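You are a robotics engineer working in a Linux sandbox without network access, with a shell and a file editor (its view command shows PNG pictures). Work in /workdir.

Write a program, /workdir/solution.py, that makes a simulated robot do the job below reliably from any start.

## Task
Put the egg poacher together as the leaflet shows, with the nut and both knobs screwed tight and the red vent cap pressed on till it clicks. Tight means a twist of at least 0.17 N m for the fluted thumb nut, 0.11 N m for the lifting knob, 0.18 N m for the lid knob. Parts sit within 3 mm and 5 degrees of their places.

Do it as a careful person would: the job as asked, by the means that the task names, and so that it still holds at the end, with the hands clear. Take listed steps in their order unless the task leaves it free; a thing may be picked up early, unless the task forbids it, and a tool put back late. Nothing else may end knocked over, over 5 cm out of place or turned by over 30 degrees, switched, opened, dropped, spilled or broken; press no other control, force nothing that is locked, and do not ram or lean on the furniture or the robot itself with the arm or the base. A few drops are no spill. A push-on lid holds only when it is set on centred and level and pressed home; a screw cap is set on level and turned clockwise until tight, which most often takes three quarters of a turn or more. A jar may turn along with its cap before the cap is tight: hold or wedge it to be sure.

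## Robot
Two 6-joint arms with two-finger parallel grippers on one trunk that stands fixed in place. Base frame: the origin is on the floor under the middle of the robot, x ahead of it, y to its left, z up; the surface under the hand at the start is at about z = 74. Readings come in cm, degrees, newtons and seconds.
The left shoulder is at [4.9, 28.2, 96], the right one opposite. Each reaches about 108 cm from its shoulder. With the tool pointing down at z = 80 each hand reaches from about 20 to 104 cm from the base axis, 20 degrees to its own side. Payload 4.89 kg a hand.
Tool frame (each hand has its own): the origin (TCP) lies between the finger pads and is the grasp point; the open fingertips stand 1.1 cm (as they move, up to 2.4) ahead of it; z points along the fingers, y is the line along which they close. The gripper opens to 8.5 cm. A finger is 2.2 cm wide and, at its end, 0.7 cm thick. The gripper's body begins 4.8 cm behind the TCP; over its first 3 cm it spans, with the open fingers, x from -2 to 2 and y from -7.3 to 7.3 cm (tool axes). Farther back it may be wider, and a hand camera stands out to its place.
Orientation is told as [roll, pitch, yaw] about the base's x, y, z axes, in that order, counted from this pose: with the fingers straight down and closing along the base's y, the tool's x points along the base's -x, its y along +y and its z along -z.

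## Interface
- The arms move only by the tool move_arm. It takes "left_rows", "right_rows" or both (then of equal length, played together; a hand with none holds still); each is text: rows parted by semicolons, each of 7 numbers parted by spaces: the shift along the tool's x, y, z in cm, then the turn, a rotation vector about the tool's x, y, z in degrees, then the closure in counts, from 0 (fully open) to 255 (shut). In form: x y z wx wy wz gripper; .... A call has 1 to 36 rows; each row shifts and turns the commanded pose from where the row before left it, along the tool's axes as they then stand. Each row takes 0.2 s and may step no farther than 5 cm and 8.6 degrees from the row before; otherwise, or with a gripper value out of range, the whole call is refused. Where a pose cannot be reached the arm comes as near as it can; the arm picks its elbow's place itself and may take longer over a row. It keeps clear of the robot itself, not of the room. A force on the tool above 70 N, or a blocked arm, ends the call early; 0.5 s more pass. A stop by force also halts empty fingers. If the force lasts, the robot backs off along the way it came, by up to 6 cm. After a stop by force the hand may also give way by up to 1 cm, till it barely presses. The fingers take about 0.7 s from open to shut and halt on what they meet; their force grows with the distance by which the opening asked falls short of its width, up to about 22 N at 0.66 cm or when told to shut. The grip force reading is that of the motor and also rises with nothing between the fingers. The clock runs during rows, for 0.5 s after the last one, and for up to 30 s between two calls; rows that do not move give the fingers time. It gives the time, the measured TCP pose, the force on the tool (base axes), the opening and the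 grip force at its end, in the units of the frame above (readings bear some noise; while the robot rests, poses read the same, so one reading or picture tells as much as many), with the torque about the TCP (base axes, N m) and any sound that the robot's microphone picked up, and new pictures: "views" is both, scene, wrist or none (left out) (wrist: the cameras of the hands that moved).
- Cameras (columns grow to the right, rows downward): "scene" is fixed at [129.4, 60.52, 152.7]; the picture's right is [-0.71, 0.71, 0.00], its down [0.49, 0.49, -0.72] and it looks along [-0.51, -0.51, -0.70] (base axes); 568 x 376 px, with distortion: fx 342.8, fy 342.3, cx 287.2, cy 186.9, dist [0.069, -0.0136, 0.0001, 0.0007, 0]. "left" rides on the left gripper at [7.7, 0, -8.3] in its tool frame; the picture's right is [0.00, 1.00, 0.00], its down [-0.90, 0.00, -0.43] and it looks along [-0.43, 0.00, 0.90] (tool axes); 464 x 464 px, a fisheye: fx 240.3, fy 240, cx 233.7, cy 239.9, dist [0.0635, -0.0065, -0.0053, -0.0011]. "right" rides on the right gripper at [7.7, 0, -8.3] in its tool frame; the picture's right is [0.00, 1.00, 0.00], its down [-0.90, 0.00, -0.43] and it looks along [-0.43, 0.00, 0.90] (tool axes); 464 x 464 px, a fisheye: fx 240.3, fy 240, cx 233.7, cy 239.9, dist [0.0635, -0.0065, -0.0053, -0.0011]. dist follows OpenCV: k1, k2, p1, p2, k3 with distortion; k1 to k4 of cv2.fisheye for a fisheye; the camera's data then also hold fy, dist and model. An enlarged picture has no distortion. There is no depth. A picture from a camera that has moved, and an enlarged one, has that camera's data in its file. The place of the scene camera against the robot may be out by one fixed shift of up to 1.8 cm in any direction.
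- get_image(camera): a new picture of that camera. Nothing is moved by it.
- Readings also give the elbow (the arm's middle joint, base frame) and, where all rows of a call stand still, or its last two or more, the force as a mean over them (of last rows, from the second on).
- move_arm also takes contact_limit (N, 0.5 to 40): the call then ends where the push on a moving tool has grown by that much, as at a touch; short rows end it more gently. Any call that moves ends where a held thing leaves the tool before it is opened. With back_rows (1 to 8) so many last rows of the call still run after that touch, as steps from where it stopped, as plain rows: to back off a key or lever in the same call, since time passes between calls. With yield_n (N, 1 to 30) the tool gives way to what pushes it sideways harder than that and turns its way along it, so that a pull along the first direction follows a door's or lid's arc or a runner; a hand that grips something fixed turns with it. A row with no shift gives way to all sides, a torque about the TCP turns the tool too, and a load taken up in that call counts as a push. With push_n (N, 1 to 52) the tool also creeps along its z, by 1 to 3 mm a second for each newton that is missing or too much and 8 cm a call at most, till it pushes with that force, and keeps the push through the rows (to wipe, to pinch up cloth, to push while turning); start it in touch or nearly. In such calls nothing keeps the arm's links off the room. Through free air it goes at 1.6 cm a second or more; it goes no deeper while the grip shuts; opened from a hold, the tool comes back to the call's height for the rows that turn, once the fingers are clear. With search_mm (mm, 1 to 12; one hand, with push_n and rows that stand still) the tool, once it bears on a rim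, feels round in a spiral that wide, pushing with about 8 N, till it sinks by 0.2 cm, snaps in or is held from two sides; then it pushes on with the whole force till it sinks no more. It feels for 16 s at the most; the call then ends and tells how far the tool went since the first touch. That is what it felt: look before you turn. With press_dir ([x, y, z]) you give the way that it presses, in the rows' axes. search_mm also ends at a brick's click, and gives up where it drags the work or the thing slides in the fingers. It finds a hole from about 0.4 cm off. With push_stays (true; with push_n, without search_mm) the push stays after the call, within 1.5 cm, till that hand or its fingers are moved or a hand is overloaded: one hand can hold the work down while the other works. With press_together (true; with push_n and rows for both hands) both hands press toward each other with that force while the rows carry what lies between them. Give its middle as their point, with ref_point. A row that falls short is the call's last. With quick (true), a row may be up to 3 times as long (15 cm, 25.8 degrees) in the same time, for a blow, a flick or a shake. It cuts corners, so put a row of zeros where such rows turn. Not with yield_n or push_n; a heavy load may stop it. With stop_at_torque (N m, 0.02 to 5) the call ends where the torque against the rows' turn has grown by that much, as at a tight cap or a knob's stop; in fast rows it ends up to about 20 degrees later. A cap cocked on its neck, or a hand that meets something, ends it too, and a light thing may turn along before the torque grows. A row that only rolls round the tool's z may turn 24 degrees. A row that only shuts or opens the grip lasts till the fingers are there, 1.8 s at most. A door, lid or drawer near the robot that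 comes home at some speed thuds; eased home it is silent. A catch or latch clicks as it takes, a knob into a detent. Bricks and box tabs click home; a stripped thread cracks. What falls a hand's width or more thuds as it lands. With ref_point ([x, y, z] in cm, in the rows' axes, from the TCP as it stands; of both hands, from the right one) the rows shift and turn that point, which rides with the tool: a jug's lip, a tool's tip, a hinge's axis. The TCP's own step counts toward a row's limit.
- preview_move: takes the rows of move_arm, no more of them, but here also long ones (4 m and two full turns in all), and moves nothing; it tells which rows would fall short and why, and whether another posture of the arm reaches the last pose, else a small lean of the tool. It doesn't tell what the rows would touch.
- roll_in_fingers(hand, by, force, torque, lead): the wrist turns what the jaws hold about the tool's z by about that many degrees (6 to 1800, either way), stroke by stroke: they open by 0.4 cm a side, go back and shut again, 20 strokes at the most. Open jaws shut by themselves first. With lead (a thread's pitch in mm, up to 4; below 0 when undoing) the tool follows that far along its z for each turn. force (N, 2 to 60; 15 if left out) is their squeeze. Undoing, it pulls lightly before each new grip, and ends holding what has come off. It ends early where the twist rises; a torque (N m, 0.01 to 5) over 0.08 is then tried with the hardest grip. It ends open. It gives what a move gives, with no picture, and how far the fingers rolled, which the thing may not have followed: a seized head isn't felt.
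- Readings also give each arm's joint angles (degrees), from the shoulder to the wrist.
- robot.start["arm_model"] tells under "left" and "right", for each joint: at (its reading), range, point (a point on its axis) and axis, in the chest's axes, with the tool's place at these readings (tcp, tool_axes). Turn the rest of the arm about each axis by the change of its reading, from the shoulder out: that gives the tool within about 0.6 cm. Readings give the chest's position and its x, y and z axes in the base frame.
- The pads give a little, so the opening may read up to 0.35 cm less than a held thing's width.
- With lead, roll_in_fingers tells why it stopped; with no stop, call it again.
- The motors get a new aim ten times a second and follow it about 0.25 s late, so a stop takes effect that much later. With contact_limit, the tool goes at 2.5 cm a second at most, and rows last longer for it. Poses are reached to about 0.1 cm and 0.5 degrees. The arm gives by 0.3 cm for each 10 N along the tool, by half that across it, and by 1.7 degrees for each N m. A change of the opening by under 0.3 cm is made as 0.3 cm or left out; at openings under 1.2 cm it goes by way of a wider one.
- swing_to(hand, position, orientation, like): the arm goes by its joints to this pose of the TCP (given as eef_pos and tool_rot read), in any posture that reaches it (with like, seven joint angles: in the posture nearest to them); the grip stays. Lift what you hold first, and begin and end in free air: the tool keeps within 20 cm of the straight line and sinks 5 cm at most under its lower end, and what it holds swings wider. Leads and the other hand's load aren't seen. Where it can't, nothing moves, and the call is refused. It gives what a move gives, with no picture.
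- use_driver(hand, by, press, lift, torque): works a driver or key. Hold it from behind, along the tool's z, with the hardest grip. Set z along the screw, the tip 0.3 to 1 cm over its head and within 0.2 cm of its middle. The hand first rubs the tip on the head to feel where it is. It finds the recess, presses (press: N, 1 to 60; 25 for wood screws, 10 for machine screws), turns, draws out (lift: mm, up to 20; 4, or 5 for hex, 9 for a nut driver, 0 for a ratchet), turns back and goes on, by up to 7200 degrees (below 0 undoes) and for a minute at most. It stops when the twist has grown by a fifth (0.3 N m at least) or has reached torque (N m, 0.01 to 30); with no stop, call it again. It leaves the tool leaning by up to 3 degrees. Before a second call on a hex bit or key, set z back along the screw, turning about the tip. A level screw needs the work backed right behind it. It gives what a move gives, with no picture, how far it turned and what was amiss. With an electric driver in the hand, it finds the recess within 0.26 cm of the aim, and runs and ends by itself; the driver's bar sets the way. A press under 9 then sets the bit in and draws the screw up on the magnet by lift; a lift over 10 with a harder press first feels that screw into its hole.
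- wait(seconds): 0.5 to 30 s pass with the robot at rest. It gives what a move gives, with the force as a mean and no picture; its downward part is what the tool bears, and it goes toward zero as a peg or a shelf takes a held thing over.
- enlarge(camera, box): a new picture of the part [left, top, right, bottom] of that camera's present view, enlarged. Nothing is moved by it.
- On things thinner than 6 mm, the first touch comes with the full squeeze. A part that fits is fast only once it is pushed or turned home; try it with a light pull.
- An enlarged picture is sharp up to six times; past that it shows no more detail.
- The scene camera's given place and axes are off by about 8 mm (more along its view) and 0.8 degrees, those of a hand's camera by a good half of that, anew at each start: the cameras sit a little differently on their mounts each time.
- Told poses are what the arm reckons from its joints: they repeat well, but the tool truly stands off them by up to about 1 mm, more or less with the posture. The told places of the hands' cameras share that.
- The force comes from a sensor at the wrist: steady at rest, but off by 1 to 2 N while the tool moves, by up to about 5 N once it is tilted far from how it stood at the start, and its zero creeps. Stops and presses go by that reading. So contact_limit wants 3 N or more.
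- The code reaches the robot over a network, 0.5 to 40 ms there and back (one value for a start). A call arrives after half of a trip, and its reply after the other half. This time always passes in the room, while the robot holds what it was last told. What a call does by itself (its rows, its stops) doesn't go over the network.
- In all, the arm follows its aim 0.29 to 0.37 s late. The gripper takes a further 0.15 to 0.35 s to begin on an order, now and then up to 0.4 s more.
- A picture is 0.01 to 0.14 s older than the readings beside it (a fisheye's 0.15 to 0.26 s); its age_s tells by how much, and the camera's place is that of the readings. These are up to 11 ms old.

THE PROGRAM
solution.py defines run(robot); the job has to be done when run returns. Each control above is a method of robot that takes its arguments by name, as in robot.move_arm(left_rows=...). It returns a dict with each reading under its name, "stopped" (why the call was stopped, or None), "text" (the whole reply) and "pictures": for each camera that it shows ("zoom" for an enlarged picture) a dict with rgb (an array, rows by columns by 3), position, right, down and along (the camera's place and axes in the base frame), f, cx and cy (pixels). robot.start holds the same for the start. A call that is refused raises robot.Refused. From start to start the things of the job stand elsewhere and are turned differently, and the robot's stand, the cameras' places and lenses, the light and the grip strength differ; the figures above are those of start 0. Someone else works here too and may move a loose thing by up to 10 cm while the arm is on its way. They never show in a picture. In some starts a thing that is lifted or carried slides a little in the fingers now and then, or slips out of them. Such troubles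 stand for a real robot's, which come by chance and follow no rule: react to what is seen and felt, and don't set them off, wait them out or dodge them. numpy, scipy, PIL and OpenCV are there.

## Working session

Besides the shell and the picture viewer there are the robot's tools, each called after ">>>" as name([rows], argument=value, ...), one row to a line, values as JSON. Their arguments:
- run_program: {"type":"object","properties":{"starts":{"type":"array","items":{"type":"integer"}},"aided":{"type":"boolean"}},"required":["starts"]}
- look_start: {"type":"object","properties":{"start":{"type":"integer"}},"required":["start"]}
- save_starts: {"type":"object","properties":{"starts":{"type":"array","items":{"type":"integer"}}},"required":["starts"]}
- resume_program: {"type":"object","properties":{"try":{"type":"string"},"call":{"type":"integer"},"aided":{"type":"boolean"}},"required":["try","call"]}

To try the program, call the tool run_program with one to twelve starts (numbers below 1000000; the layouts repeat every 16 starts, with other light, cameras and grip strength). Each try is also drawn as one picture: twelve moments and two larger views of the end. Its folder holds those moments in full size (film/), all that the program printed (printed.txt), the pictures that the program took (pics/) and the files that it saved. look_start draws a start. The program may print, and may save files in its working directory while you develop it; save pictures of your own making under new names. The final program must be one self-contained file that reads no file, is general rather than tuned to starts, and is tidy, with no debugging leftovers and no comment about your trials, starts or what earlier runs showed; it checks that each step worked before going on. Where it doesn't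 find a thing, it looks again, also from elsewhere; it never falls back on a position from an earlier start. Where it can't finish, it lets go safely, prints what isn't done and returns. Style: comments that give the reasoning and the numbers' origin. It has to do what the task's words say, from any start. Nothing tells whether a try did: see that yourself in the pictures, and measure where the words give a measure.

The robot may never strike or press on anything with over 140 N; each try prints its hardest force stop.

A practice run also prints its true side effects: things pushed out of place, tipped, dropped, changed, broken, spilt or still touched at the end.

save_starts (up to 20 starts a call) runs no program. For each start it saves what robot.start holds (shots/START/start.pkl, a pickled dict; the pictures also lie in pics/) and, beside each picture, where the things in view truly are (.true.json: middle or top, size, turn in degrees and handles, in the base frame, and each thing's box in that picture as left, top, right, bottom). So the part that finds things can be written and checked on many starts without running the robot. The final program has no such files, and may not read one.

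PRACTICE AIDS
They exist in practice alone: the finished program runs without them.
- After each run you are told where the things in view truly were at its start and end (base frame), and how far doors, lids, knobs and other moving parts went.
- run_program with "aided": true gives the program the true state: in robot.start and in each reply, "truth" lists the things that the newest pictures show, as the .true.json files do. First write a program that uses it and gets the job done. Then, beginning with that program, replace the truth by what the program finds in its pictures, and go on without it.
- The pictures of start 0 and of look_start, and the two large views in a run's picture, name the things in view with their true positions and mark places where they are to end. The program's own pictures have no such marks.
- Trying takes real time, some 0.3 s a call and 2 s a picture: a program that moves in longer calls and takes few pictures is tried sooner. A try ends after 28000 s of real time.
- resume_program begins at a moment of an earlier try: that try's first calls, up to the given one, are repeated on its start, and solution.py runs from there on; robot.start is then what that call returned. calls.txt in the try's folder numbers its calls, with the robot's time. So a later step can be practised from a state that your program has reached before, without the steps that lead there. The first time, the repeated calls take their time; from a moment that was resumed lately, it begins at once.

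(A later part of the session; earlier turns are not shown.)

View /workdir/pics/m.png

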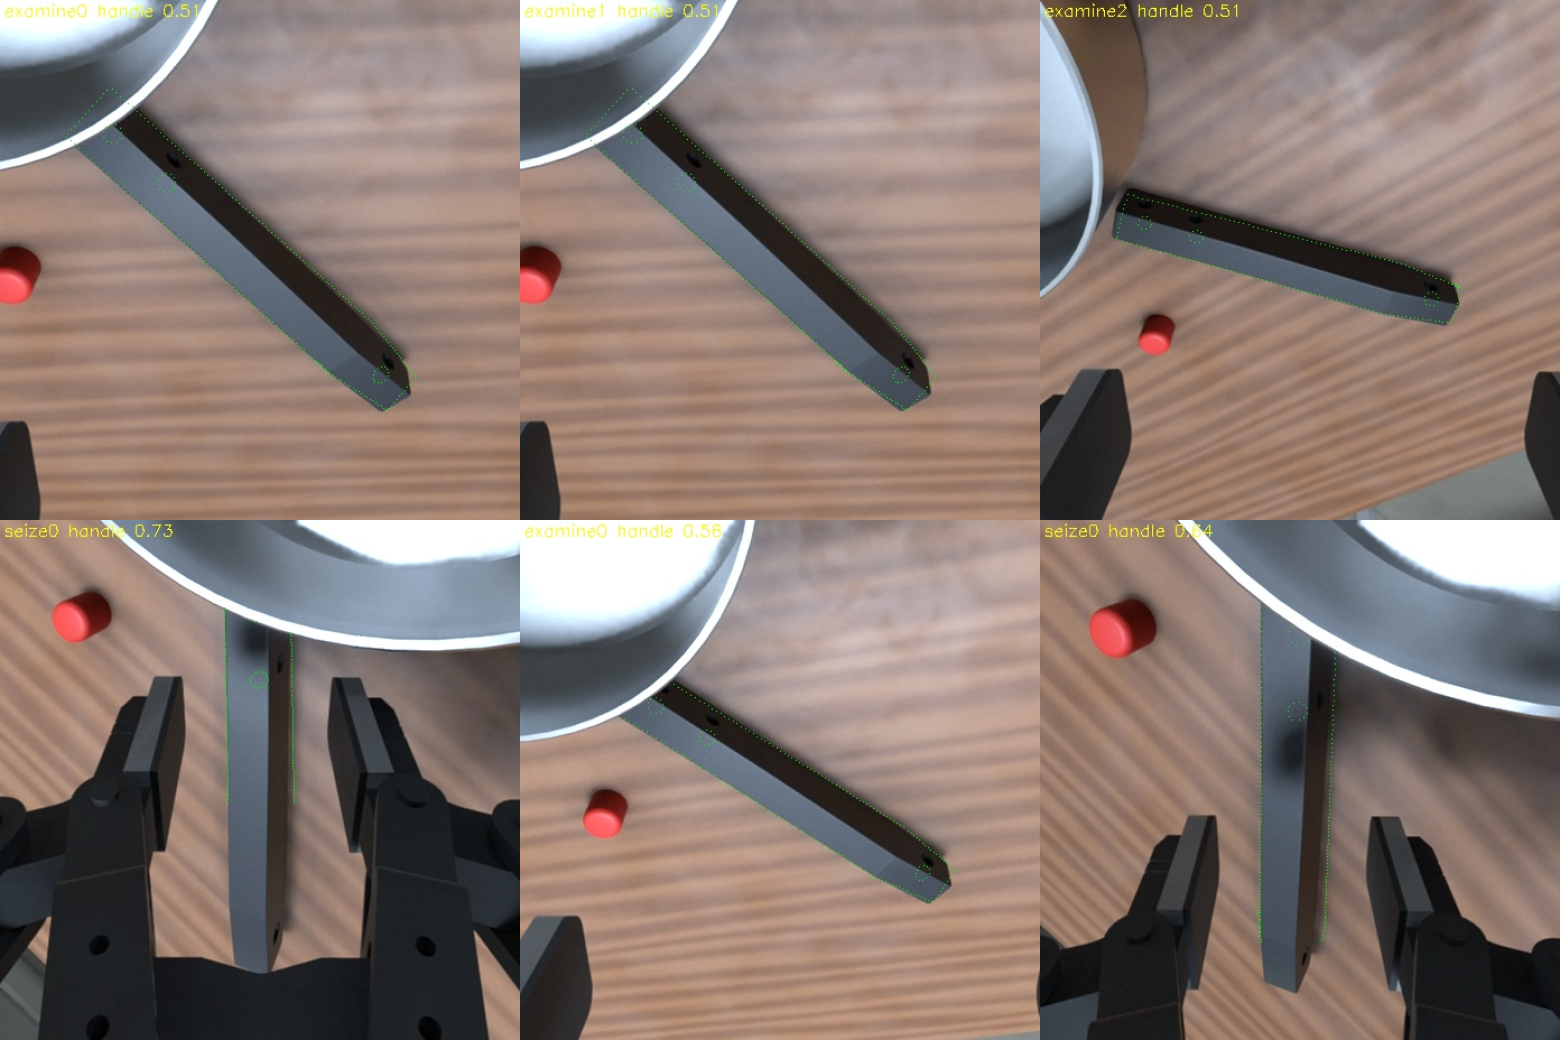

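```bash
cd /workdir; grep -v "^  #\|^    ev" runs/038_start74/log.txt | cut -c1-200 | awk '/STEP 2/{f=1} f' | head -150
```

```text
STEP 2 trivet call 253 t 502.6
TAKE trivet (56.67 47.44 73.96 y24.9 t0.0) left lean 0 cost 0.0 width 1.8 fits True draw None
see seize trivet (56.24 47.66 73.96 y24.7 t0.0) moved [-0.30 0.38 0.00 0.00 0.00 -0.17] share 0.92
see seize trivet (56.21 47.66 73.96 y24.8 t0.0) moved [-0.02 0.01 0.00 0.00 0.00 0.08] share 0.85
hold vs grip [-0.08 -0.03 0.04 -0.10 0.10 0.06] bias [0.03 0.00 -0.04 -0.00 -0.22 0.02] share 0.85 (8s)
TROUBLE in insert : the trivet has slipped out of the fingers
see see_seated pan (75.06 -0.72 73.96 y84.8 t0.0) moved [-0.10 -0.02 0.00 0.00 0.00 -0.05] share 0.76
see see_seated trivet (75.13 -0.52 74.36 y-32.7 t0.0) moved [-0.06 0.20 0.00 0.00 0.00 2.46] share 0.86
INSPECT trivet [0.20 -0.05 0.00 -0.00 -0.00 -117.54] -> (array([-0.06374236, -0.19683871]), -2.4623950170073954) (4s)
ADJUST
see see_seated pan (75.07 -0.73 73.96 y84.9 t0.0) moved [-0.01 -0.01 0.00 0.00 0.00 0.03] share 0.76
see see_seated trivet (75.05 -0.73 74.36 y-35.0 t0.0) moved [-0.02 -0.01 0.00 0.00 0.00 0.18] share 0.87
INSPECT trivet [0.00 0.02 0.00 -0.00 -0.00 -119.82] -> None (4s)
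STEP 3 plate call 278 t 546.5
TAKE plate (57.87 -33.09 73.96 y-1.9 t0.0) right lean 0 cost 0.0 width 2.05 fits True draw None
see seize plate (57.86 -33.06 73.96 y-2.0 t0.0) moved [-0.02 0.03 0.00 0.00 0.00 -0.08] share 0.95
see seize plate (57.90 -33.13 73.96 y-1.8 t0.0) moved [0.05 -0.07 0.00 0.00 0.00 0.11] share 0.94
hold vs grip [-0.01 0.11 0.05 -0.20 -0.40 -0.04] bias [-0.00 -0.00 0.06 -0.03 0.07 -0.02] share 0.99 (12s)
slid 0.10 hold vs grip [0.01 0.10 0.07 -0.20 -0.85 -0.10] (1s)
see insert trivet (75.05 -0.86 74.36 y-34.4 t0.0) moved [0.08 -0.11 0.00 0.00 0.00 0.58] share 0.82
LOWERED plate left 0.23 push 2.0 (12s)
see see_seated pan (75.31 -0.66 73.96 y85.4 t0.0) moved [0.09 -0.23 0.00 0.00 0.00 0.56] share 0.69
see see_seated trivet (75.29 -0.88 74.36 y-34.1 t0.0) moved [0.05 -0.07 0.00 0.00 0.00 -0.24] share 0.87
see see_seated plate (75.29 -0.93 77.61 y-34.4 t0.0) moved [0.04 -0.04 0.00 0.00 0.00 -0.31] share 0.81
INSPECT plate [0.04 -0.04 0.00 0.00 0.00 -0.31] -> None (6s)
STEP 4 lifting knob call 300 t 591.9
TAKE lifting knob (91.57 18.30 73.96 y-17.9 t0.0) left lean 0 cost 0.0 width 2.5 fits True draw None
see seize lifting knob (91.45 18.60 73.96 y-18.2 t0.0) moved [-0.21 0.25 0.00 0.00 0.00 -0.33] share 0.70
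see seize lifting knob (91.36 18.68 73.96 y-18.4 t0.0) moved [-0.11 0.05 0.00 0.00 0.00 -0.18] share 0.56
hold vs grip [-0.13 0.00 -0.03 -0.10 -0.10 0.03] bias [0.11 -0.00 -0.11 0.00 0.47 0.00] share 0.92 (12s)
slid 0.09 hold vs grip [-0.11 -0.07 -0.06 -0.10 0.19 0.01] (1s)
see insert plate (75.13 -1.01 77.61 y-35.5 t0.0) moved [-0.10 -0.16 0.00 0.00 0.00 -1.11] share 0.75
STUD [0.05 0.12] (1s)
LOWERED lifting knob left 0.72 push 0.2 (5s)
SCREW
TIGHTEN zero 0.01
TIGHT False (30s)
TIGHTEN zero 0.01
TIGHT False (30s)
TIGHTEN zero 0.0
TIGHT True (4s)
see see_seated pan (75.11 -0.76 73.96 y84.8 t0.0) moved [-0.11 0.18 0.00 0.00 0.00 -0.61] share 0.74
see see_seated plate (75.29 -1.01 77.61 y-35.3 t0.0) moved [0.23 0.29 0.00 0.00 0.00 0.83] share 0.82
see see_seated lifting knob (75.24 -0.89 79.46 y-31.4 t0.0) moved [-0.12 0.07 0.00 0.00 0.00 3.90] share 0.89
INSPECT lifting knob [-0.12 0.07 0.00 0.00 0.00 3.90] -> (array([-0.17821887,  0.24968333]), 30.06294960211298) (5s)
ADJUST
see see_seated pan (75.11 -0.76 73.96 y84.8 t0.0) moved [0.00 0.01 0.00 0.00 0.00 -0.05] share 0.75
see see_seated plate (75.16 -0.73 77.61 y-5.1 t0.0) moved [0.01 -0.01 0.00 0.00 0.00 0.16] share 0.78
see see_seated lifting knob (75.07 -0.65 79.46 y-1.4 t0.0) moved [0.01 0.00 0.00 0.00 0.00 -0.23] share 0.90
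INSPECT lifting knob [-0.10 0.07 0.00 0.00 0.00 3.67] -> None (5s)
STEP 5 cup call 422 t 815.5
TAKE cup (62.93 31.34 73.96 y91.9 t0.0) left lean 0 cost 0.0 width 1.8 fits True draw None
see seize cup (62.65 31.45 73.96 y91.9 t0.0) moved [0.11 0.27 0.00 0.00 0.00 0.00] share 0.88
see seize cup (62.66 31.43 73.96 y92.3 t0.0) moved [-0.02 -0.01 0.00 0.00 0.00 0.38] share 0.62
hold vs grip [-0.06 0.01 0.05 -0.00 0.20 0.46] bias [0.04 -0.02 -0.11 -0.00 -0.32 0.01] share 0.95 (10s)
slid 0.08 hold vs grip [-0.03 -0.05 0.04 -0.00 0.41 0.46] (1s)
see insert plate (75.22 -0.71 77.61 y-4.5 t0.0) moved [0.05 0.02 0.00 0.00 0.00 0.53] share 0.60
LOWERED cup left 0.05 push 1.2 (11s)
see see_seated pan (75.10 -0.79 73.96 y84.8 t0.0) moved [-0.03 -0.00 0.00 0.00 0.00 0.02] share 0.71
see see_seated plate (75.13 -0.75 77.61 y-5.2 t0.0) moved [-0.08 -0.01 0.00 0.00 0.00 -0.63] share 0.81
see see_seated cup (71.30 -4.05 75.31 y-139.3 t0.0) moved [-0.14 0.08 0.00 0.00 0.00 0.83] share 0.96
INSPECT cup [-0.14 0.08 0.00 0.00 0.00 0.83] -> None (5s)
STEP 6 cup call 444 t 862.5
TAKE cup (47.21 33.25 73.96 y-28.6 t0.0) left lean 0 cost 0.0 width 1.8 fits True draw None
see seize cup (46.94 33.33 73.96 y-28.0 t0.0) moved [-0.28 -0.06 0.00 0.00 0.00 0.59] share 0.76
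see seize cup (46.96 33.35 73.96 y-28.3 t0.0) moved [0.01 0.03 0.00 0.00 0.00 -0.25] share 0.55
hold vs grip [0.05 -0.02 -0.01 0.20 -0.30 -0.28] bias [0.04 -0.01 -0.12 0.00 -0.28 -0.00] share 0.93 (11s)
slid 0.58 hold vs grip [-0.23 -0.05 0.01 0.21 5.65 -0.26] (1s)
TROUBLE in insert : the cup has slid in the fingers
STAND 1 takes, cost 0.6 (61.81 -11.94 73.96 y-19.9 t0.0) (0s)
PUT cup (61.81 -11.94 73.96 y-19.9 t0.0) left lean 6
slid 0.20 hold vs grip [-0.00 -0.03 -0.11 0.20 0.80 -0.27] (1s)
LOWERED cup left 0.03 push 0.3 (7s)
FIND cup
CLUES [ 62.  -12.1  76.4]2.5:0.60 (0s)
hint (61.86 -12.12 73.95 y12.6 t0.9) 1.42 (1s)
EXAMINE (61.86 -12.12 73.95 y12.6 t0.9)
see examine cup (61.93 -12.04 73.96 y-20.4 t0.0) moved [-0.00 0.01 0.00 0.00 0.00 -43.18] share 0.83
EXAMINED True (61.93 -12.04 73.96 y-20.4 t0.0) fallen False (25s)
FOUND (61.93 -12.04 73.96 y-20.4 t0.0) (28s)
STEP 6 cup call 470 t 923.8
TAKE cup (61.93 -12.04 73.96 y-20.4 t0.0) left lean 0 cost 0.0 width 1.8 fits True draw None
see seize cup (61.94 -12.02 73.96 y-19.9 t0.0) moved [-0.00 0.03 0.00 0.00 0.00 0.43] share 0.80
see seize cup (61.93 -12.00 73.96 y-19.1 t0.0) moved [-0.02 0.01 0.00 0.00 0.00 0.83] share 0.49
hold vs grip [-0.04 -0.03 0.02 -0.10 0.10 0.80] bias [0.04 -0.01 -0.14 -0.00 -0.26 -0.00] share 0.88 (15s)
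slid 0.07 hold vs grip [-0.04 -0.10 0.03 -0.10 0.12 0.80] (1s)
see insert plate (75.15 -0.78 77.61 y-5.0 t0.0) moved [0.03 -0.03 0.00 0.00 0.00 0.12] share 0.80
LOWERED cup left 2.27 push 0.7 (9s)
slid 0.06 hold vs grip [-0.04 -0.09 0.03 -0.10 0.11 0.80] (1s)
see insert plate (75.17 -0.76 77.61 y-5.0 t0.0) moved [0.01 0.02 0.00 0.00 0.00 0.03] share 0.79
LOWERED cup left 2.30 push 0.9 (8s)
slid 0.07 hold vs grip [-0.07 -0.10 0.03 -0.10 0.13 0.80] (1s)
see insert plate (75.17 -0.76 77.61 y-5.0 t0.0) moved [-0.00 0.00 0.00 0.00 0.00 -0.01] share 0.81
LOWERED cup left 2.29 push 1.5 (7s)
slid 0.08 hold vs grip [-0.06 -0.09 0.06 -0.10 0.09 0.80] (1s)
see insert plate (75.17 -0.76 77.61 y-4.9 t0.0) moved [0.01 0.00 0.00 0.00 0.00 0.06] share 0.80
LOWERED cup left 2.30 push 0.8 (12s)
slid 0.07 hold vs grip [-0.04 -0.10 0.03 -0.10 0.18 0.80] (1s)
see insert plate (75.16 -0.78 77.61 y-4.9 t0.0) moved [-0.02 -0.03 0.00 0.00 0.00 -0.01] share 0.86
LOWERED cup left 2.27 push 0.9 (7s)
slid 0.07 hold vs grip [-0.04 -0.10 0.01 -0.10 0.11 0.80] (1s)
see insert plate (75.16 -0.77 77.61 y-4.9 t0.0) moved [-0.00 0.01 0.00 0.00 0.00 0.03] share 0.79
LOWERED cup left 2.28 push 0.9 (8s)
TROUBLE in insert : the cup does not go in
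STAND 1 takes, cost 0.6 (61.81 -11.94 73.96 y-20.1 t0.0) (0s)
PUT cup (61.81 -11.94 73.96 y-20.1 t0.0) left lean 0
slid 0.07 hold vs grip [-0.00 -0.05 0.07 -0.10 0.14 0.79] (1s)
LOWERED cup left 0.06 push 0.8 (6s)
FIND cup
CLUES [ 61.6 -12.1  76.4]2.5:0.60 (0s)
hint (61.84 -12.20 73.65 y12.1 t2.1) 1.42 (1s)
EXAMINE (61.84 -12.20 73.65 y12.1 t2.1)
see examine cup (61.81 -11.93 73.96 y-20.8 t0.0) moved [0.01 0.01 0.00 0.00 0.00 0.01] share 0.82
EXAMINED True (61.81 -11.93 73.96 y-20.8 t0.0) fallen False (22s)
FOUND (61.81 -11.93 73.96 y-20.8 t0.0) (25s)
STEP 6 cup call 542 t 1060.8
TAKE cup (61.81 -11.93 73.96 y-20.8 t0.0) left lean 0 cost 0.0 width 1.8 fits True draw None
see seize cup (61.82 -11.88 73.96 y-20.7 t0.0) moved [-0.01 0.05 0.00 0.00 0.00 0.08] share 0.73
see seize cup (61.80 -11.84 73.96 y-20.4 t0.0) moved [-0.04 0.03 0.00 0.00 0.00 0.26] share 0.61
hold vs grip [0.00 -0.04 -0.02 0.20 0.20 0.38] bias [0.01 -0.00 -0.11 0.00 0.08 -0.01] share 0.94 (14s)
slid 0.05 hold vs grip [-0.02 -0.09 -0.01 0.20 0.32 0.39] (1s)
see insert plate (75.15 -0.78 77.61 y-5.0 t0.0) moved [-0.00 -0.01 0.00 0.00 0.00 -0.04] share 0.80
LOWERED cup left 2.27 push 1.4 (7s)
slid 0.06 hold vs grip [-0.02 -0.09 -0.03 0.20 0.41 0.41] (1s)
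see insert plate (75.15 -0.78 77.61 y-4.9 t0.0) moved [-0.01 0.00 0.00 0.00 0.00 0.02] share 0.75
LOWERED cup left 2.28 push 1.6 (7s)
slid 0.05 hold vs grip [-0.02 -0.08 -0.01 0.20 0.30 0.39] (1s)
see insert plate (75.15 -0.80 77.61 y-4.9 t0.0) moved [0.00 -0.02 0.00 0.00 0.00 0.07] share 0.81
LOWERED cup left 2.32 push 1.7 (9s)
slid 0.06 hold vs grip [-0.03 -0.08 -0.05 0.20 0.34 0.39] (1s)
see insert plate (75.13 -0.81 77.61 y-4.9 t0.0) moved [-0.02 -0.01 0.00 0.00 0.00 -0.07] share 0.78
LOWERED cup left 2.23 push 0.9 (8s)
slid 0.06 hold vs grip [-0.01 -0.09 -0.00 0.20 0.37 0.41] (1s)
see insert plate (75.12 -0.79 77.61 y-4.9 t0.0) moved [-0.01 0.01 0.00 0.00 0.00 0.03] share 0.79
LOWERED cup left 2.31 push 0.5 (7s)
slid 0.07 hold vs grip [-0.05 -0.10 -0.03 0.20 0.32 0.45] (1s)
see insert plate (75.15 -0.78 77.61 y-4.9 t0.0) moved [0.03 0.01 0.00 0.00 0.00 0.02] share 0.78
LOWERED cup left 2.25 push 1.7 (7s)
TROUBLE in insert : the cup does not go in
STAND 1 takes, cost 0.6 (61.81 -11.94 73.96 y-19.5 t0.0) (0s)
PUT cup (61.81 -11.94 73.96 y-19.5 t0.0) left lean 0
slid 0.07 hold vs grip [-0.04 -0.01 -0.06 0.20 0.33 0.38] (1s)
LOWERED cup left -0.04 push 1.1 (6s)
FIND cup
CLUES [ 61.7 -12.   76.4]2.5:0.60 (0s)
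hint (61.68 -12.08 73.96 y13.3 t1.4) 1.41 (1s)
EXAMINE (61.68 -12.08 73.96 y13.3 t1.4)
see examine cup (61.81 -12.02 73.96 y-19.4 t0.0) moved [0.03 -0.01 0.00 0.00 0.00 0.45] share 0.73
EXAMINED True (61.81 -12.02 73.96 y-19.4 t0.0) fallen False (19s)
FOUND (61.81 -12.02 73.96 y-19.4 t0.0) (23s)
```

```bash
cd /workdir; ls runs/038_start74 | sed -n 1,200p | grep -n "ov_4[6-9]\|ov_5[0-3]"; awk '/STEP 6 cup call 470/{f=1} f' runs/038_start74/log.txt | head -60 | cut -c1-260
```

```text
144:ov_470_examine0.jpg
145:ov_470_examine1.jpg
146:ov_470_examine2.jpg
147:ov_472_seize0.jpg
148:ov_476_seize0.jpg
149:ov_481_insert0.jpg
150:ov_481_insert1.jpg
151:ov_489_insert0.jpg
152:ov_489_insert1.jpg
153:ov_497_insert0.jpg
154:ov_497_insert1.jpg
155:ov_505_insert0.jpg
156:ov_505_insert1.jpg
157:ov_513_insert0.jpg
158:ov_513_insert1.jpg
159:ov_521_insert0.jpg
160:ov_521_insert1.jpg
STEP 6 cup call 470 t 923.8
TAKE cup (61.93 -12.04 73.96 y-20.4 t0.0) left lean 0 cost 0.0 width 1.8 fits True draw None
  #471 t938.0 move_arm26  l p[64.16 -12.89 84.59] r[-0.3 0.1 -20.2] F[0.4 -0.1 -0.8] T[0.01 0.07 0.0] op2.56 
  #472 t938.0 enlarge {'camera': 'left', 'box': [165, 147, 299, 281]}  
see seize cup (61.94 -12.02 73.96 y-19.9 t0.0) moved [-0.00 0.03 0.00 0.00 0.00 0.43] share 0.80
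    ev (61.94 -12.02 73.96 y-19.9 t0.0) 1027 0.96
  #473 t939.7 move_arm3  l p[64.07 -12.81 83.57] r[0.2 0.0 -19.8] F[0.1 0.1 -1.0] T[-0.02 0.03 0.03] op2.56 
  #474 t942.0 move_arm8 {'contact_limit': 6.0} l p[64.18 -12.81 79.58] r[0.1 0.0 -19.9] F[0.3 0.0 -0.4] T[-0.01 0.05 0.04] op2.56 
  #475 t944.0 move_arm5  l p[64.18 -12.81 79.58] r[0.1 0.1 -19.9] F[0.4 -0.1 -0.5] T[0.02 0.06 0.03] op1.79 
  #476 t944.0 enlarge {'camera': 'left', 'box': [148, 165, 310, 327]}  
see seize cup (61.93 -12.00 73.96 y-19.1 t0.0) moved [-0.02 0.01 0.00 0.00 0.00 0.83] share 0.49
  #477 t946.2 move_arm7  l p[64.16 -12.79 84.55] r[0.1 0.0 -19.8] F[0.2 0.1 -1.8] T[-0.02 0.04 0.0] op1.79 
hold vs grip [-0.04 -0.03 0.02 -0.10 0.10 0.80] bias [0.04 -0.01 -0.14 -0.00 -0.26 -0.00] share 0.88 (15s)
  #478 t952.9 move_arm30  l p[69.28 -5.59 88.79] r[0.0 0.1 -140.9] F[-0.1 -0.1 -1.6] T[0.0 -0.02 0.01] op1.79 
  #479 t952.9 enlarge {'camera': 'left', 'box': [143, 159, 316, 332]}  
slid 0.07 hold vs grip [-0.04 -0.10 0.03 -0.10 0.12 0.80] (1s)
  #480 t952.9 enlarge {'camera': 'left', 'box': [110, 11, 351, 252]}  
  #481 t952.9 enlarge {'camera': 'left', 'box': [184, 152, 278, 246]}  
see insert plate (75.15 -0.78 77.61 y-5.0 t0.0) moved [0.03 -0.03 0.00 0.00 0.00 0.12] share 0.80
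    ev (75.15 -0.78 77.61 y-5.0 t0.0) 674 0.86
  #482 t955.6 move_arm9 {'contact_limit': 6.0} l p[69.27 -5.62 84.43] r[0.0 0.1 -140.9] F[0.4 0.2 -0.7] T[-0.05 0.07 0.03] op1.79 
  #483 t956.7 move_arm2  l p[69.28 -5.62 84.46] r[0.0 0.1 -140.9] F[0.4 0.3 -0.9] T[-0.05 0.06 0.03] op1.79 
  #484 t959.9 move_arm36 {'contact_limit': 4.0} l p[69.3 -5.63 83.18] r[0.0 0.1 -140.9] F[0.4 0.1 -0.2] T[-0.01 0.04 0.04] op1.79 stopped in row 13 (left hand): the force on the tool changed by as much as was asked; the commanded pose now lies on the row's lin
LOWERED cup left 2.27 push 0.7 (9s)
  #485 t962.9 move_arm12  l p[69.25 -5.59 88.98] r[0.0 0.1 -140.9] F[0.1 0.4 -1.9] T[-0.07 0.02 0.0] op1.79 
  #486 t964.2 move_arm3  l p[69.27 -5.57 88.87] r[0.0 0.1 -140.9] F[0.1 -0.1 -1.5] T[0.02 0.02 0.02] op1.79 
  #487 t964.2 enlarge {'camera': 'left', 'box': [144, 159, 317, 332]}  
slid 0.06 hold vs grip [-0.04 -0.09 0.03 -0.10 0.11 0.80] (1s)
  #488 t964.2 enlarge {'camera': 'left', 'box': [112, 12, 352, 252]}  
  #489 t964.2 enlarge {'camera': 'left', 'box': [186, 152, 279, 245]}  
see insert plate (75.17 -0.76 77.61 y-5.0 t0.0) moved [0.01 0.02 0.00 0.00 0.00 0.03] share 0.79
    ev (75.17 -0.76 77.61 y-5.0 t0.0) 693 0.87
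  #490 t966.9 move_arm9 {'contact_limit': 6.0} l p[69.27 -5.56 84.45] r[0.4 0.1 -140.9] F[0.4 -0.1 -1.1] T[0.02 0.06 0.01] op1.79 
  #491 t967.9 move_arm2  l p[69.28 -5.56 84.48] r[0.4 0.1 -140.9] F[0.2 0.1 -1.3] T[-0.01 0.03 0.03] op1.79 
  #492 t971.4 move_arm35 {'contact_limit': 4.0} l p[69.29 -5.59 83.21] r[0.4 0.1 -140.9] F[0.9 0.1 -0.4] T[-0.02 0.12 0.03] op1.79 stopped in row 15 (left hand): the force on the tool changed by as much as was asked; the commanded pose now lies on the row's li
LOWERED cup left 2.30 push 0.9 (8s)
  #493 t974.4 move_arm12  l p[69.27 -5.53 88.93] r[0.4 0.1 -140.9] F[0.3 -0.3 -2.1] T[0.03 0.05 -0.01] op1.79 
  #494 t975.7 move_arm3  l p[69.27 -5.54 88.91] r[-0.1 0.0 -140.9] F[-0.2 -0.5 -1.7] T[0.06 -0.03 0.0] op1.79 
  #495 t975.7 enlarge {'camera': 'left', 'box': [144, 159, 317, 332]}  
slid 0.07 hold vs grip [-0.07 -0.10 0.03 -0.10 0.13 0.80] (1s)
  #496 t975.7 enlarge {'camera': 'left', 'box': [112, 12, 352, 252]}  
  #497 t975.7 enlarge {'camera': 'left', 'box': [186, 152, 279, 245]}  
see insert plate (75.17 -0.76 77.61 y-5.0 t0.0) moved [-0.00 0.00 0.00 0.00 0.00 -0.01] share 0.81
    ev (75.17 -0.76 77.61 y-5.0 t0.0) 711 0.88
  #498 t978.4 move_arm9 {'contact_limit': 6.0} l p[69.44 -5.56 84.49] r[-0.1 0.0 -140.9] F[0.2 0.2 -1.3] T[-0.03 0.04 0.04] op1.79 
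  #499 t979.5 move_arm2  l p[69.44 -5.57 84.52] r[-0.1 0.0 -140.9] F[0.5 0.0 -1.3] T[-0.01 0.08 0.03] op1.79 
  #500 t982.7 move_arm36 {'contact_limit': 4.0} l p[69.4 -5.58 83.21] r[-0.1 0.0 -140.9] F[0.2 -0.1 0.2] T[-0.01 0.05 0.02] op1.79 stopped in row 14 (left hand): the force on the tool changed by as much as was asked; the commanded pose now lies on the row's li
LOWERED cup left 2.29 push 1.5 (7s)
  #501 t985.8 move_arm12  l p[69.4 -5.58 88.95] r[-0.1 0.0 -140.9] F[0.2 0.1 -1.6] T[-0.01 0.03 -0.01] op1.79 
  #502 t987.0 move_arm3  l p[69.27 -5.57 88.94] r[0.4 0.1 -140.4] F[0.2 0.2 -1.7] T[-0.03 0.05 -0.01] op1.79 
  #503 t987.0 enlarge {'camera': 'left', 'box': [144, 159, 317, 332]}  
slid 0.08 hold vs grip [-0.06 -0.09 0.06 -0.10 0.09 0.80] (1s)
  #504 t987.0 enlarge {'camera': 'left', 'box': [111, 12, 351, 252]}  
  #505 t987.0 enlarge {'camera': 'left', 'box': [185, 152, 278, 245]}  
see insert plate (75.17 -0.76 77.61 y-4.9 t0.0) moved [0.01 0.00 0.00 0.00 0.00 0.06] share 0.80
    ev (75.17 -0.76 77.61 y-4.9 t0.0) 678 0.86
  #506 t989.8 move_arm9 {'contact_limit': 6.0} l p[69.2 -5.51 84.51] r[-0.1 0.0 -140.9] F[0.3 -0.3 -0.8] T[0.02 0.06 0.02] op1.79 
  #507 t990.8 move_arm2  l p[69.21 -5.51 84.54] r[-0.1 0.0 -140.9] F[0.3 -0.3 -1.0] T[0.03 0.06 0.02] op1.79 
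  #508 t994.4 move_arm36 {'contact_limit': 4.0} l p[69.26 -5.56 83.19] r[-0.1 0.0 -140.9] F[0.1 -0.4 -0.2] T[0.04 -0.03 0.02] op1.79 stopped in row 15 (left hand): the force on the tool changed by as much as was asked; the commanded pose now lies on the row's 
LOWERED cup left 2.30 push 0.8 (12s)
```

View /workdir/runs/038_start74/film.png

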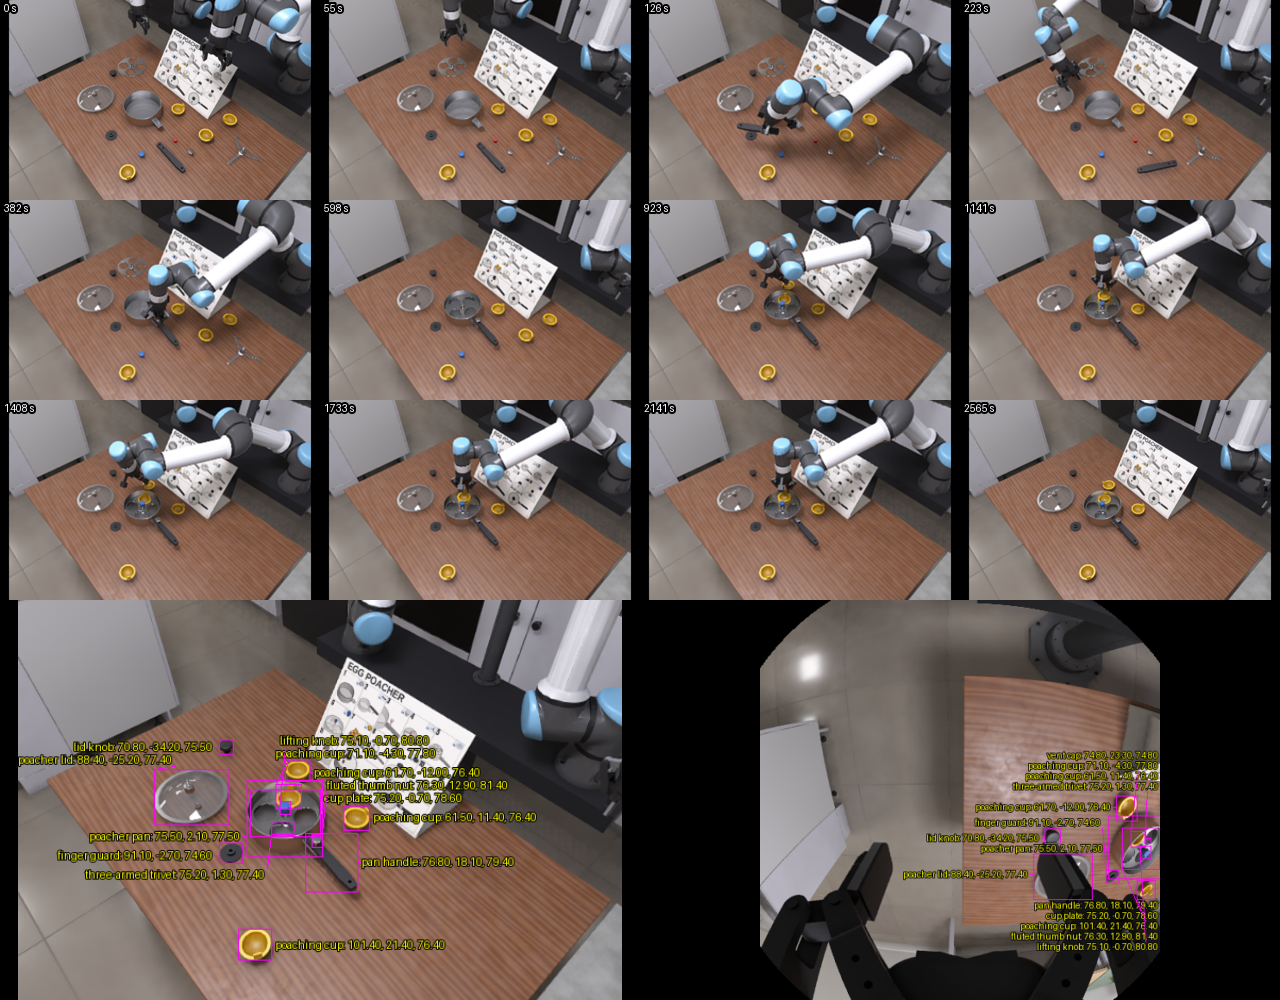

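```bash
cd /workdir; cp -r src src_bak_ctx12; cat dev/ed.py; cat build.py; ls dev; ls runs/038_start73/*.pkl runs/038_start74/*.pkl | head -40; cat dev/st.py; cat dev/hook.py
```

```text
import os
os.chdir('/workdir')
def _p(p): return p if os.path.exists(p) else f'/workdir/src/{p}.py'
def sub(p,a,b,new):
    p=_p(p);s=open(p).read();i=s.index(a);j=s.index(b,i) if b else len(s)
    open(p,'w').write(s[:i]+new+s[j:])
def rep(p,a,b):
    p=_p(p);s=open(p).read();assert s.count(a)==1,(p,a,s.count(a));open(p,'w').write(s.replace(a,b))
import sys,glob
s=''.join(open(f).read() for f in sorted(glob.glob('/workdir/src/[0-9]*.py'))).rstrip()+'\n'
for f in sys.argv[1:]: s+=open('/workdir/dev/'+f+'.py').read()
open('/workdir/solution.py','w').write(s)
compile(s,'solution.py','exec')
base0.py
c0.py
c1.py
c2.py
c3.py
c4.py
c5.py
c6.py
c7.py
c8.py
d1.py
e1.py
e2.py
e3.py
e4.py
e5.py
e6.py
ed.py
g1.py
g2.py
g3.py
g4.py
g5.py
g6.py
g7.py
g8.py
hook.py
hv.py
ih.py
ins.pkl
lay.py
leaf.py
lf.py
lg.sh
lib.py
mont.py
mounts.pkl
resume.txt
s1.py
s2.py
s3.py
st.py
stats.py
survey
sv.py
t1.py
tp.py
tr.py
truth.py
tw.py
x1.py
x2.py
x3.py
x4.py
x5.py
x6.py
x7.py
x8.py
x9.py
xl.py
runs/038_start73/state_113.pkl
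runs/038_start73/state_141.pkl
runs/038_start73/state_168.pkl
runs/038_start73/state_196.pkl
runs/038_start73/state_222.pkl
runs/038_start73/state_271.pkl
runs/038_start73/state_313.pkl
runs/038_start73/state_339.pkl
runs/038_start73/state_522.pkl
runs/038_start73/state_548.pkl
runs/038_start73/state_646.pkl
runs/038_start73/state_678.pkl
runs/038_start73/state_85.pkl
runs/038_start74/state_91.pkl
import pickle
ALLK=[*COUNTS,LEAFLET,HANDLED_PAN,UNSEEN,FILLED_PLATE]
class _P(pickle.Pickler):
    def persistent_id(s,o):
        if isinstance(o,Kind): return ('k',ALLK.index(o))
        if type(o).__name__=='Tap': return ('r',0)
        if isinstance(o,type) and globals().get(o.__name__) is o and o.__module__==Kind.__module__: return ('c',o.__name__)
def dump(o,f): _P(open(f,'wb')).dump(o)
def undump(f,robot=None):
    class U(pickle.Unpickler):
        def persistent_load(s,p): return ALLK[p[1]] if p[0]=='k' else robot if p[0]=='r' else globals()[p[1]]
    return U(open(f,'rb')).load()

# ======================= DEV HOOK =======================
import sys, os, pickle, json, time
class Tap:
    def __init__(s, robot):
        s.r = robot; s.start = robot.start; s.Refused = robot.Refused; s.n = 0; s.log = open('log.txt', 'w', buffering=1); s.t = 0; s.rec = []
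    def __getattr__(s, name):
        def f(**k):
            t0 = time.time()
            r = getattr(s.r, name)(**k); s.n += 1; s.t = r.get('t', s.t); s.last = r
            h = k.get('hand') or ('left' if 'left_rows' in k else 'right' if 'right_rows' in k else None)
            o = {a: b for a, b in k.items() if not a.endswith('_rows')}
            n = len(k[h + '_rows'].split(';')) if name == 'move_arm' else ''
            x = ''
            if h: x = f"{h[0]} p{r[h+'_eef_pos']} r{r[h+'_tool_rot']} F{r[h+'_contact_force']} T{r[h+'_wrist_torque']} op{r[h+'_opening']}".replace(', ', ' ')
            extra = ''
            if name not in ('enlarge', 'get_image'):
                extra = ' | '.join(l for l in r['text'].split('\n') if l and not l.startswith(('left joints','right joints','left_', 'right_', 't:', 'chest', 'truth')))[:400]
            say(f"  #{s.n} t{s.t} {name}{n} {o or ''} {x} {extra}")
            s.rec.append((name, k, {a: ({c: {d: e for d, e in p.items() if d != 'rgb'} for c, p in b.items()} if a == 'pictures' else b) for a, b in r.items()}))
            return r
        return f
def say(*a):
    print(*a, file=TAP.log)
def pp(T): return f"({T[0,3]:.2f} {T[1,3]:.2f} {T[2,3]:.2f} y{yaw_of(T):.1f} t{tilt_of(T):.1f})"
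def p6(T): return '[' + ' '.join(f'{v:.2f}' for v in six_of(T)) + ']'
KIND = {'poacher pan':PAN,'pan handle':HANDLE,'three-armed trivet':TRIVET,'cup plate':PLATE,'poaching cup':CUP,'poacher lid':LID,'finger guard':GUARD,'fluted thumb nut':NUT,'lifting knob':LIFTING_KNOB,'lid knob':LID_KNOB,'vent cap':CAP,'leaflet':LEAFLET}
def true_pose(t):
    k=KIND[t['name']];T=level(t['centre'][0],t['centre'][1],t['foot_top_z'][0],t['yaw'])
    if k is PAN: return T@shift(-2.8)
    if k is HANDLE: return T@shift(-7.8)
    if k is TRIVET: return T@shift(0,-1.98)
    if k is LID: return T@turn(z=-90)
    if k is LEAFLET: return T@turn(z=-90)@shift(9.55)
    if k is LIFTING_KNOB: return T@turn(z=30)
    return T
def overlay(view, items, tag):
    im = cv2.convertScaleAbs(np.ascontiguousarray(view.rgb[:, :, ::-1]), alpha=1.3)
    for (shape, pose), col in zip(items, [(0,255,0),(255,0,255),(255,255,0),(0,255,255)]*4):
        for u in view.outline(shape, pose, 300)[1]: im[int(round(u[1])), int(round(u[0]))] = col
    cv2.putText(im, tag, (3, 14), 0, 0.5, (0, 255, 255), 1)
    cv2.imwrite(f'ov_{TAP.n:03d}_{tag.split()[0]}.jpg', im)
```

```bash
cd /workdir; cat dev/tr.py; cat dev/c0.py; cat dev/d1.py | head -60; cat dev/x2.py; grep -n "^  #" runs/038_start73/log.txt | sed -n 75,104p | cut -c1-200
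```

```text
# tracing of the real program (dev only)
def wrapm(cls,name,before=None,after=None):
    f=getattr(cls,name)
    def g(self,*a,**k):
        if before: say(before(self,*a,**k))
        t0=time.time()
        try: r=f(self,*a,**k)
        except Trouble as e:
            if not getattr(e,'said',0): say('TROUBLE in',name,':',e);e.said=1
            raise
        if after: say(after(self,r,*a,**k),f'({time.time()-t0:.0f}s)')
        return r
    setattr(cls,name,g)
_locate=locate
def locate(kind,views,pose,span,sweep=0.0,sigma=UPRIGHT):
    p,sh=_locate(kind,views,pose,span,sweep,sigma)
    who=sys._getframe(1).f_code.co_name
    if who=='measure': who=sys._getframe(2).f_code.co_name
    if who not in('identify','survey'):
        say('see',who,kind.name,pp(p),'moved',p6(inv(pose)@p),f'share {sh:.2f}')
        for i,v in enumerate(views): overlay(v,[(kind.shape,p)],f'{who}{i} {kind.name} {sh:.2f}')
    return p,sh
wrapm(Fitter,'survey',after=lambda W,r:f'SURVEY table {W.table:.2f} '+'; '.join(p.kind.name+pp(p.pose) for p in W.parts)+' mounts '+' '.join(p6(h.mount) for h in W.hands))
wrapm(Fitter,'scan',after=lambda W,r,*a:'scan '+' '.join(f'{f.part.kind.name}{pp(f.part.pose)}{f.merit:.2f}' for f in r))
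wrapm(Fitter,'take',lambda W,p,m:f'TAKE {p.kind.name} {pp(p.pose)} {m.hand.name} lean {180-tilt_of(p.pose@m.grip.hold):.0f} cost {m.grip.cost:.1f} width {m.grip.width} fits {m.grip.fits} draw {None if m.draw is None else m.draw[:2,3].round(1)}',lambda W,r,p,m:'hold vs grip '+p6(inv(m.grip.hold)@m.hand.hold)+' bias '+p6(m.hand.taken[1])+f' share {m.hand.taken[2]:.2f}')
wrapm(Fitter,'inspect',after=lambda W,r,p:f'INSPECT {p.kind.name} {p6(inv(p.base.pose@p.seat)@p.pose)} -> {r}');wrapm(Fitter,'adjust',lambda W,h,s:'ADJUST');wrapm(Fitter,'find_pan_again',lambda W:'FIND PAN')
wrapm(Fitter,'see_hold',after=lambda W,r,h:f'slid {r:.2f} hold vs grip '+p6(inv(h.grip.hold)@h.hold))
wrapm(Fitter,'put_down',lambda W,h,p,*a:f'PUT {h.part.kind.name} {pp(p)} {h.name} lean {180-tilt_of(p@h.hold):.0f}')
wrapm(Fitter,'lower',after=lambda W,r,h,*a:f'LOWERED {h.part.kind.name} left {r:.2f} push {h.push if h.tare is not None else 0:.1f}')
wrapm(Fitter,'screw',lambda W,h,*a:'SCREW')
wrapm(Fitter,'tighten',lambda W,h,t,z,p:f"TIGHTEN zero {z}",lambda W,r,*a:f'TIGHT {r}')
wrapm(Fitter,'find_again',lambda W,p:f'FIND {p.kind.name}',lambda W,r,p:f'FOUND {pp(p.pose)}')
wrapm(Fitter,'fetch');wrapm(Fitter,'insert');wrapm(Fitter,'press_cap',lambda *a:'PRESS',lambda W,r,c:f'PRESSED {c.fast}');wrapm(Fitter,'finish');wrapm(Fitter,'put_right')
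wrapm(Fitter,'clues',after=lambda W,r,*a:'CLUES '+' '.join(f'{x.middle.round(1)}{x.span}:{x.score:.2f}' for x in r))
wrapm(Fitter,'hint',after=lambda W,r,*a:f'hint {pp(r.pose)} {r.merit:.2f}')
wrapm(Fitter,'examine',lambda W,p,h:'EXAMINE '+pp(h.pose),lambda W,r,p,*a:f'EXAMINED {r} {pp(p.pose)} fallen {p.fallen}')
wrapm(Fitter,'sweeps',lambda W,p:f'SWEEPS {p.kind.name} {pp(p.pose)}',lambda W,r,p:f'strokes {r and len(r.poses)}')
wrapm(Fitter,'stand',after=lambda W,r,p,t:f'STAND {len(t)} takes, cost {r.cost:.1f} {pp(r.goal)}')
wrapm(Fitter,'find_stud',after=lambda W,r,h,t,s:f'STUD {(r-s)[:2,3].round(2)}');wrapm(Fitter,'unscrew',lambda *a:'UNSCREW');wrapm(Fitter,'install');wrapm(Fitter,'clear_hands',lambda W:'CLEAR')
_ev=evidence
def evidence(shape,views,pose):
    r=_ev(shape,views,pose);say(f'    ev {pp(pose)} {r[0]:.0f} {r[1]:.2f}');return r
_do=Fitter.install
def do_step(W,step):
    say('STEP',sum(p.base is not None for p in W.parts),step.kind.name,'call',TAP.n,'t',TAP.t)
    return _do(W,step)
Fitter.install=do_step
_pr=Fitter.put_right
def put_right(W):
    if sys._getframe(1).f_code.co_name=='assemble' or any(p.lost for p in W.parts): dump(W,f'state_{TAP.n}.pkl')
    return _pr(W)
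Fitter.put_right=put_right
_run=run
def run(robot):
    global TAP
    TAP=robot=Tap(robot)
    if 'arm_model' not in robot.start or robot.start['t']>0:
        f=open('/workdir/dev/resume.txt').read().split()[0];TAP.n=int(f.split('_')[-1][:-4])
        W=undump('/workdir/runs/'+f,robot)
        try: W.assemble();print('assembled')
        except Trouble as e: print('Stopped',e)
        W.clear_hands()
    else: _run(robot)
wrapm(Fitter,'wring',lambda *a:'WRING')
import traceback
_ft=Fitter.finish
def _guard(name):
    f=getattr(Fitter,name)
    def g(W,*a,**k):
        try: return f(W,*a,**k)
        except Trouble: raise
        except Exception:
            say('FAULT',traceback.format_exc());print('FAULT',traceback.format_exc());raise
    setattr(Fitter,name,g)
for n in ('finish','install','put_right','survey'): _guard(n)
exec(open('/workdir/dev/lib.py').read())
exec(open('/workdir/dev/st.py').read())
import time
def pp(T): return f"({T[0,3]:.2f} {T[1,3]:.2f} {T[2,3]:.2f} y{yaw_of(T):.1f} t{tilt_of(T):.1f})"
def crop(v,shape,pose,size=440,r=2.6,dr=True):
    c=v.pixels(apply(pose,shape.middle));h=r/v.pixel_size(apply(pose,shape.middle));k=size/2/h
    M=np.array([[k,0,size/2-k*c[0]],[0,k,size/2-k*c[1]]])
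    im=cv2.warpAffine(cv2.convertScaleAbs(np.ascontiguousarray(v.rgb[:,:,::-1]),alpha=1.2),M,(size,size),flags=cv2.INTER_CUBIC)
    if dr:
        for u in v.outline(shape,pose,500)[1]: cv2.circle(im,tuple(np.rint(M@[*u,1]).astype(int)),1,(0,255,0),-1)
    return im
def wides(name=None):
    for f in sorted(glob.glob('/workdir/runs/*/wide_*.pkl'),key=lambda f:(f.split('/')[-2],int(f.split('_')[-1][:-4]))):
        W,view,part,last,tr=undump(f)
        if name in (None,part.kind.name) and tr and tr[0][0][2]>70: yield f[14:],W,view,part,last,tr
exec(open('/workdir/dev/c0.py').read())
import re
def pics_of(run):
    files=sorted(glob.glob(run+'/pics/*.png'),key=lambda f:int(os.path.basename(f).split('_')[0]));files=[f for f in files if not os.path.basename(f).startswith('000')]
    out={};k=0
    for l in open(run+'/log.txt'):
        if l.startswith('  #') and (' enlarge ' in l or ' get_image ' in l):
            out[int(l.split()[0][1:])]=files[k];k+=1
    return out
if __name__=='__main__':
    run='/workdir/runs/026_start37';F=pics_of(run)
    W=undump(run+'/state_517.pkl');h=W.hands[0];pan=W.the(PAN)
    print(pp(pan.pose))
    BOWL=Shape([PAN.shape.solids[0]],[ring(9.18,7,n=96)],floor=4.7)
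    ims=[]
    for n in (510,511,519,520):
        v=View(load(F[n]),h.mount);print(n,F[n],v.lens['f'],1/v.pixel_size(pan.middle))
        for shape in (HANDLED_PAN.shape,BOWL):
          for dx in (-.3,0,.3,.6):
            p,s=fit(shape,[v],shift(dx)@pan.pose);print('  ',dx,pp(p),round(s,2))
        ims.append(crop(v,HANDLED_PAN.shape,pan.pose,600,20))
    cv2.imwrite('/workdir/pics/m.png',np.vstack([np.hstack(ims[:2]),np.hstack(ims[2:])]))

STEPS[2:]=[]
83:  #75 t98.6 enlarge {'camera': 'left', 'box': [183, 194, 283, 294]}  
89:  #76 t119.6 move_arm22  l p[96.56 16.67 81.84] r[-14.8 -6.0 59.9] F[0.3 0.1 0.3] T[0.01 0.07 0.0] op3.84 
90:  #77 t119.6 enlarge {'camera': 'left', 'box': [142, 195, 323, 376]}  
93:  #78 t120.9 move_arm3  l p[96.98 16.76 80.84] r[-14.8 -6.0 59.4] F[-0.1 -0.1 0.5] T[0.02 0.02 0.0] op3.84 
94:  #79 t122.0 move_arm2  l p[96.95 16.6 80.84] r[-14.8 -6.0 59.4] F[0.4 0.2 0.3] T[-0.02 0.07 -0.02] op3.84 
95:  #80 t124.2 move_arm8 {'contact_limit': 6.0} l p[98.03 16.34 77.01] r[-15.2 -6.0 59.1] F[0.4 0.0 0.2] T[0.01 0.09 0.0] op3.84 
96:  #81 t126.4 move_arm5  l p[98.03 16.34 77.04] r[-15.1 -6.0 59.1] F[0.6 -0.1 1.5] T[0.02 0.11 0.01] op2.59 
97:  #82 t126.4 enlarge {'camera': 'left', 'box': [143, 229, 325, 411]}  
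99:  #83 t128.6 move_arm7  l p[96.67 16.6 81.74] r[-15.1 -5.9 59.1] F[0.8 0.0 -1.6] T[-0.04 0.14 -0.01] op2.59 
102:  #84 t131.8 move_arm36  l p[92.91 11.93 88.27] r[-8.9 -6.7 29.5] F[0.8 0.5 0.3] T[-0.06 0.15 -0.02] op0.0 stopped in row 14 (left hand): the held thing left the tool; the commanded pose is now th
103:  #85 t133.3 wait {'seconds': 1}  
106:  #86 t136.6 move_arm13  l p[89.36 18.02 93.66] r[0.0 -12.0 -16.1] F[0.7 0.0 0.0] T[0.0 0.12 -0.01] op8.52 
107:  #87 t136.6 get_image {'camera': 'left'}  
109:  #88 t136.6 enlarge {'camera': 'left', 'box': [157, 151, 336, 330]}  
111:  #89 t136.6 enlarge {'camera': 'left', 'box': [143, 129, 374, 360]}  
113:  #90 t136.6 enlarge {'camera': 'left', 'box': [117, 4, 370, 257]}  
115:  #91 t136.6 enlarge {'camera': 'left', 'box': [76, 0, 409, 333]}  
117:  #92 t136.6 enlarge {'camera': 'left', 'box': [0, 0, 356, 356]}  
119:  #93 t136.6 enlarge {'camera': 'left', 'box': [0, 0, 371, 371]}  
121:  #94 t136.6 enlarge {'camera': 'left', 'box': [0, 0, 371, 371]}  
123:  #95 t136.6 enlarge {'camera': 'left', 'box': [93, 96, 364, 367]}  
126:  #96 t163.4 move_arm7  l p[93.74 19.02 92.54] r[-0.1 -11.8 -6.2] F[-0.5 -0.1 -0.1] T[0.0 -0.05 0.0] op8.52 
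127:  #97 t163.4 enlarge {'camera': 'left', 'box': [149, 154, 302, 307]}  
128:  #98 t164.6 move_arm3  l p[93.74 19.01 92.55] r[-0.1 -11.8 -6.2] F[-0.3 -0.2 -0.2] T[0.03 -0.03 0.01] op8.52 
129:  #99 t164.6 enlarge {'camera': 'left', 'box': [149, 154, 302, 307]}  
130:  #100 t167.5 move_arm11  l p[95.25 23.08 92.57] r[0.1 -11.7 -35.9] F[0.2 -0.5 0.3] T[0.07 0.04 0.01] op8.52 
131:  #101 t167.5 enlarge {'camera': 'left', 'box': [130, 141, 321, 332]}  
143:  #102 t178.2 move_arm16  l p[95.08 15.47 81.8] r[-21.1 6.0 32.4] F[1.5 0.6 1.2] T[-0.03 0.25 -0.07] op3.89 
144:  #103 t178.2 enlarge {'camera': 'left', 'box': [135, 199, 337, 401]}  
147:  #104 t179.5 move_arm3  l p[95.39 15.3 80.9] r[-21.1 6.0 32.9] F[1.3 0.7 1.2] T[-0.04 0.21 -0.07] op3.89 
```

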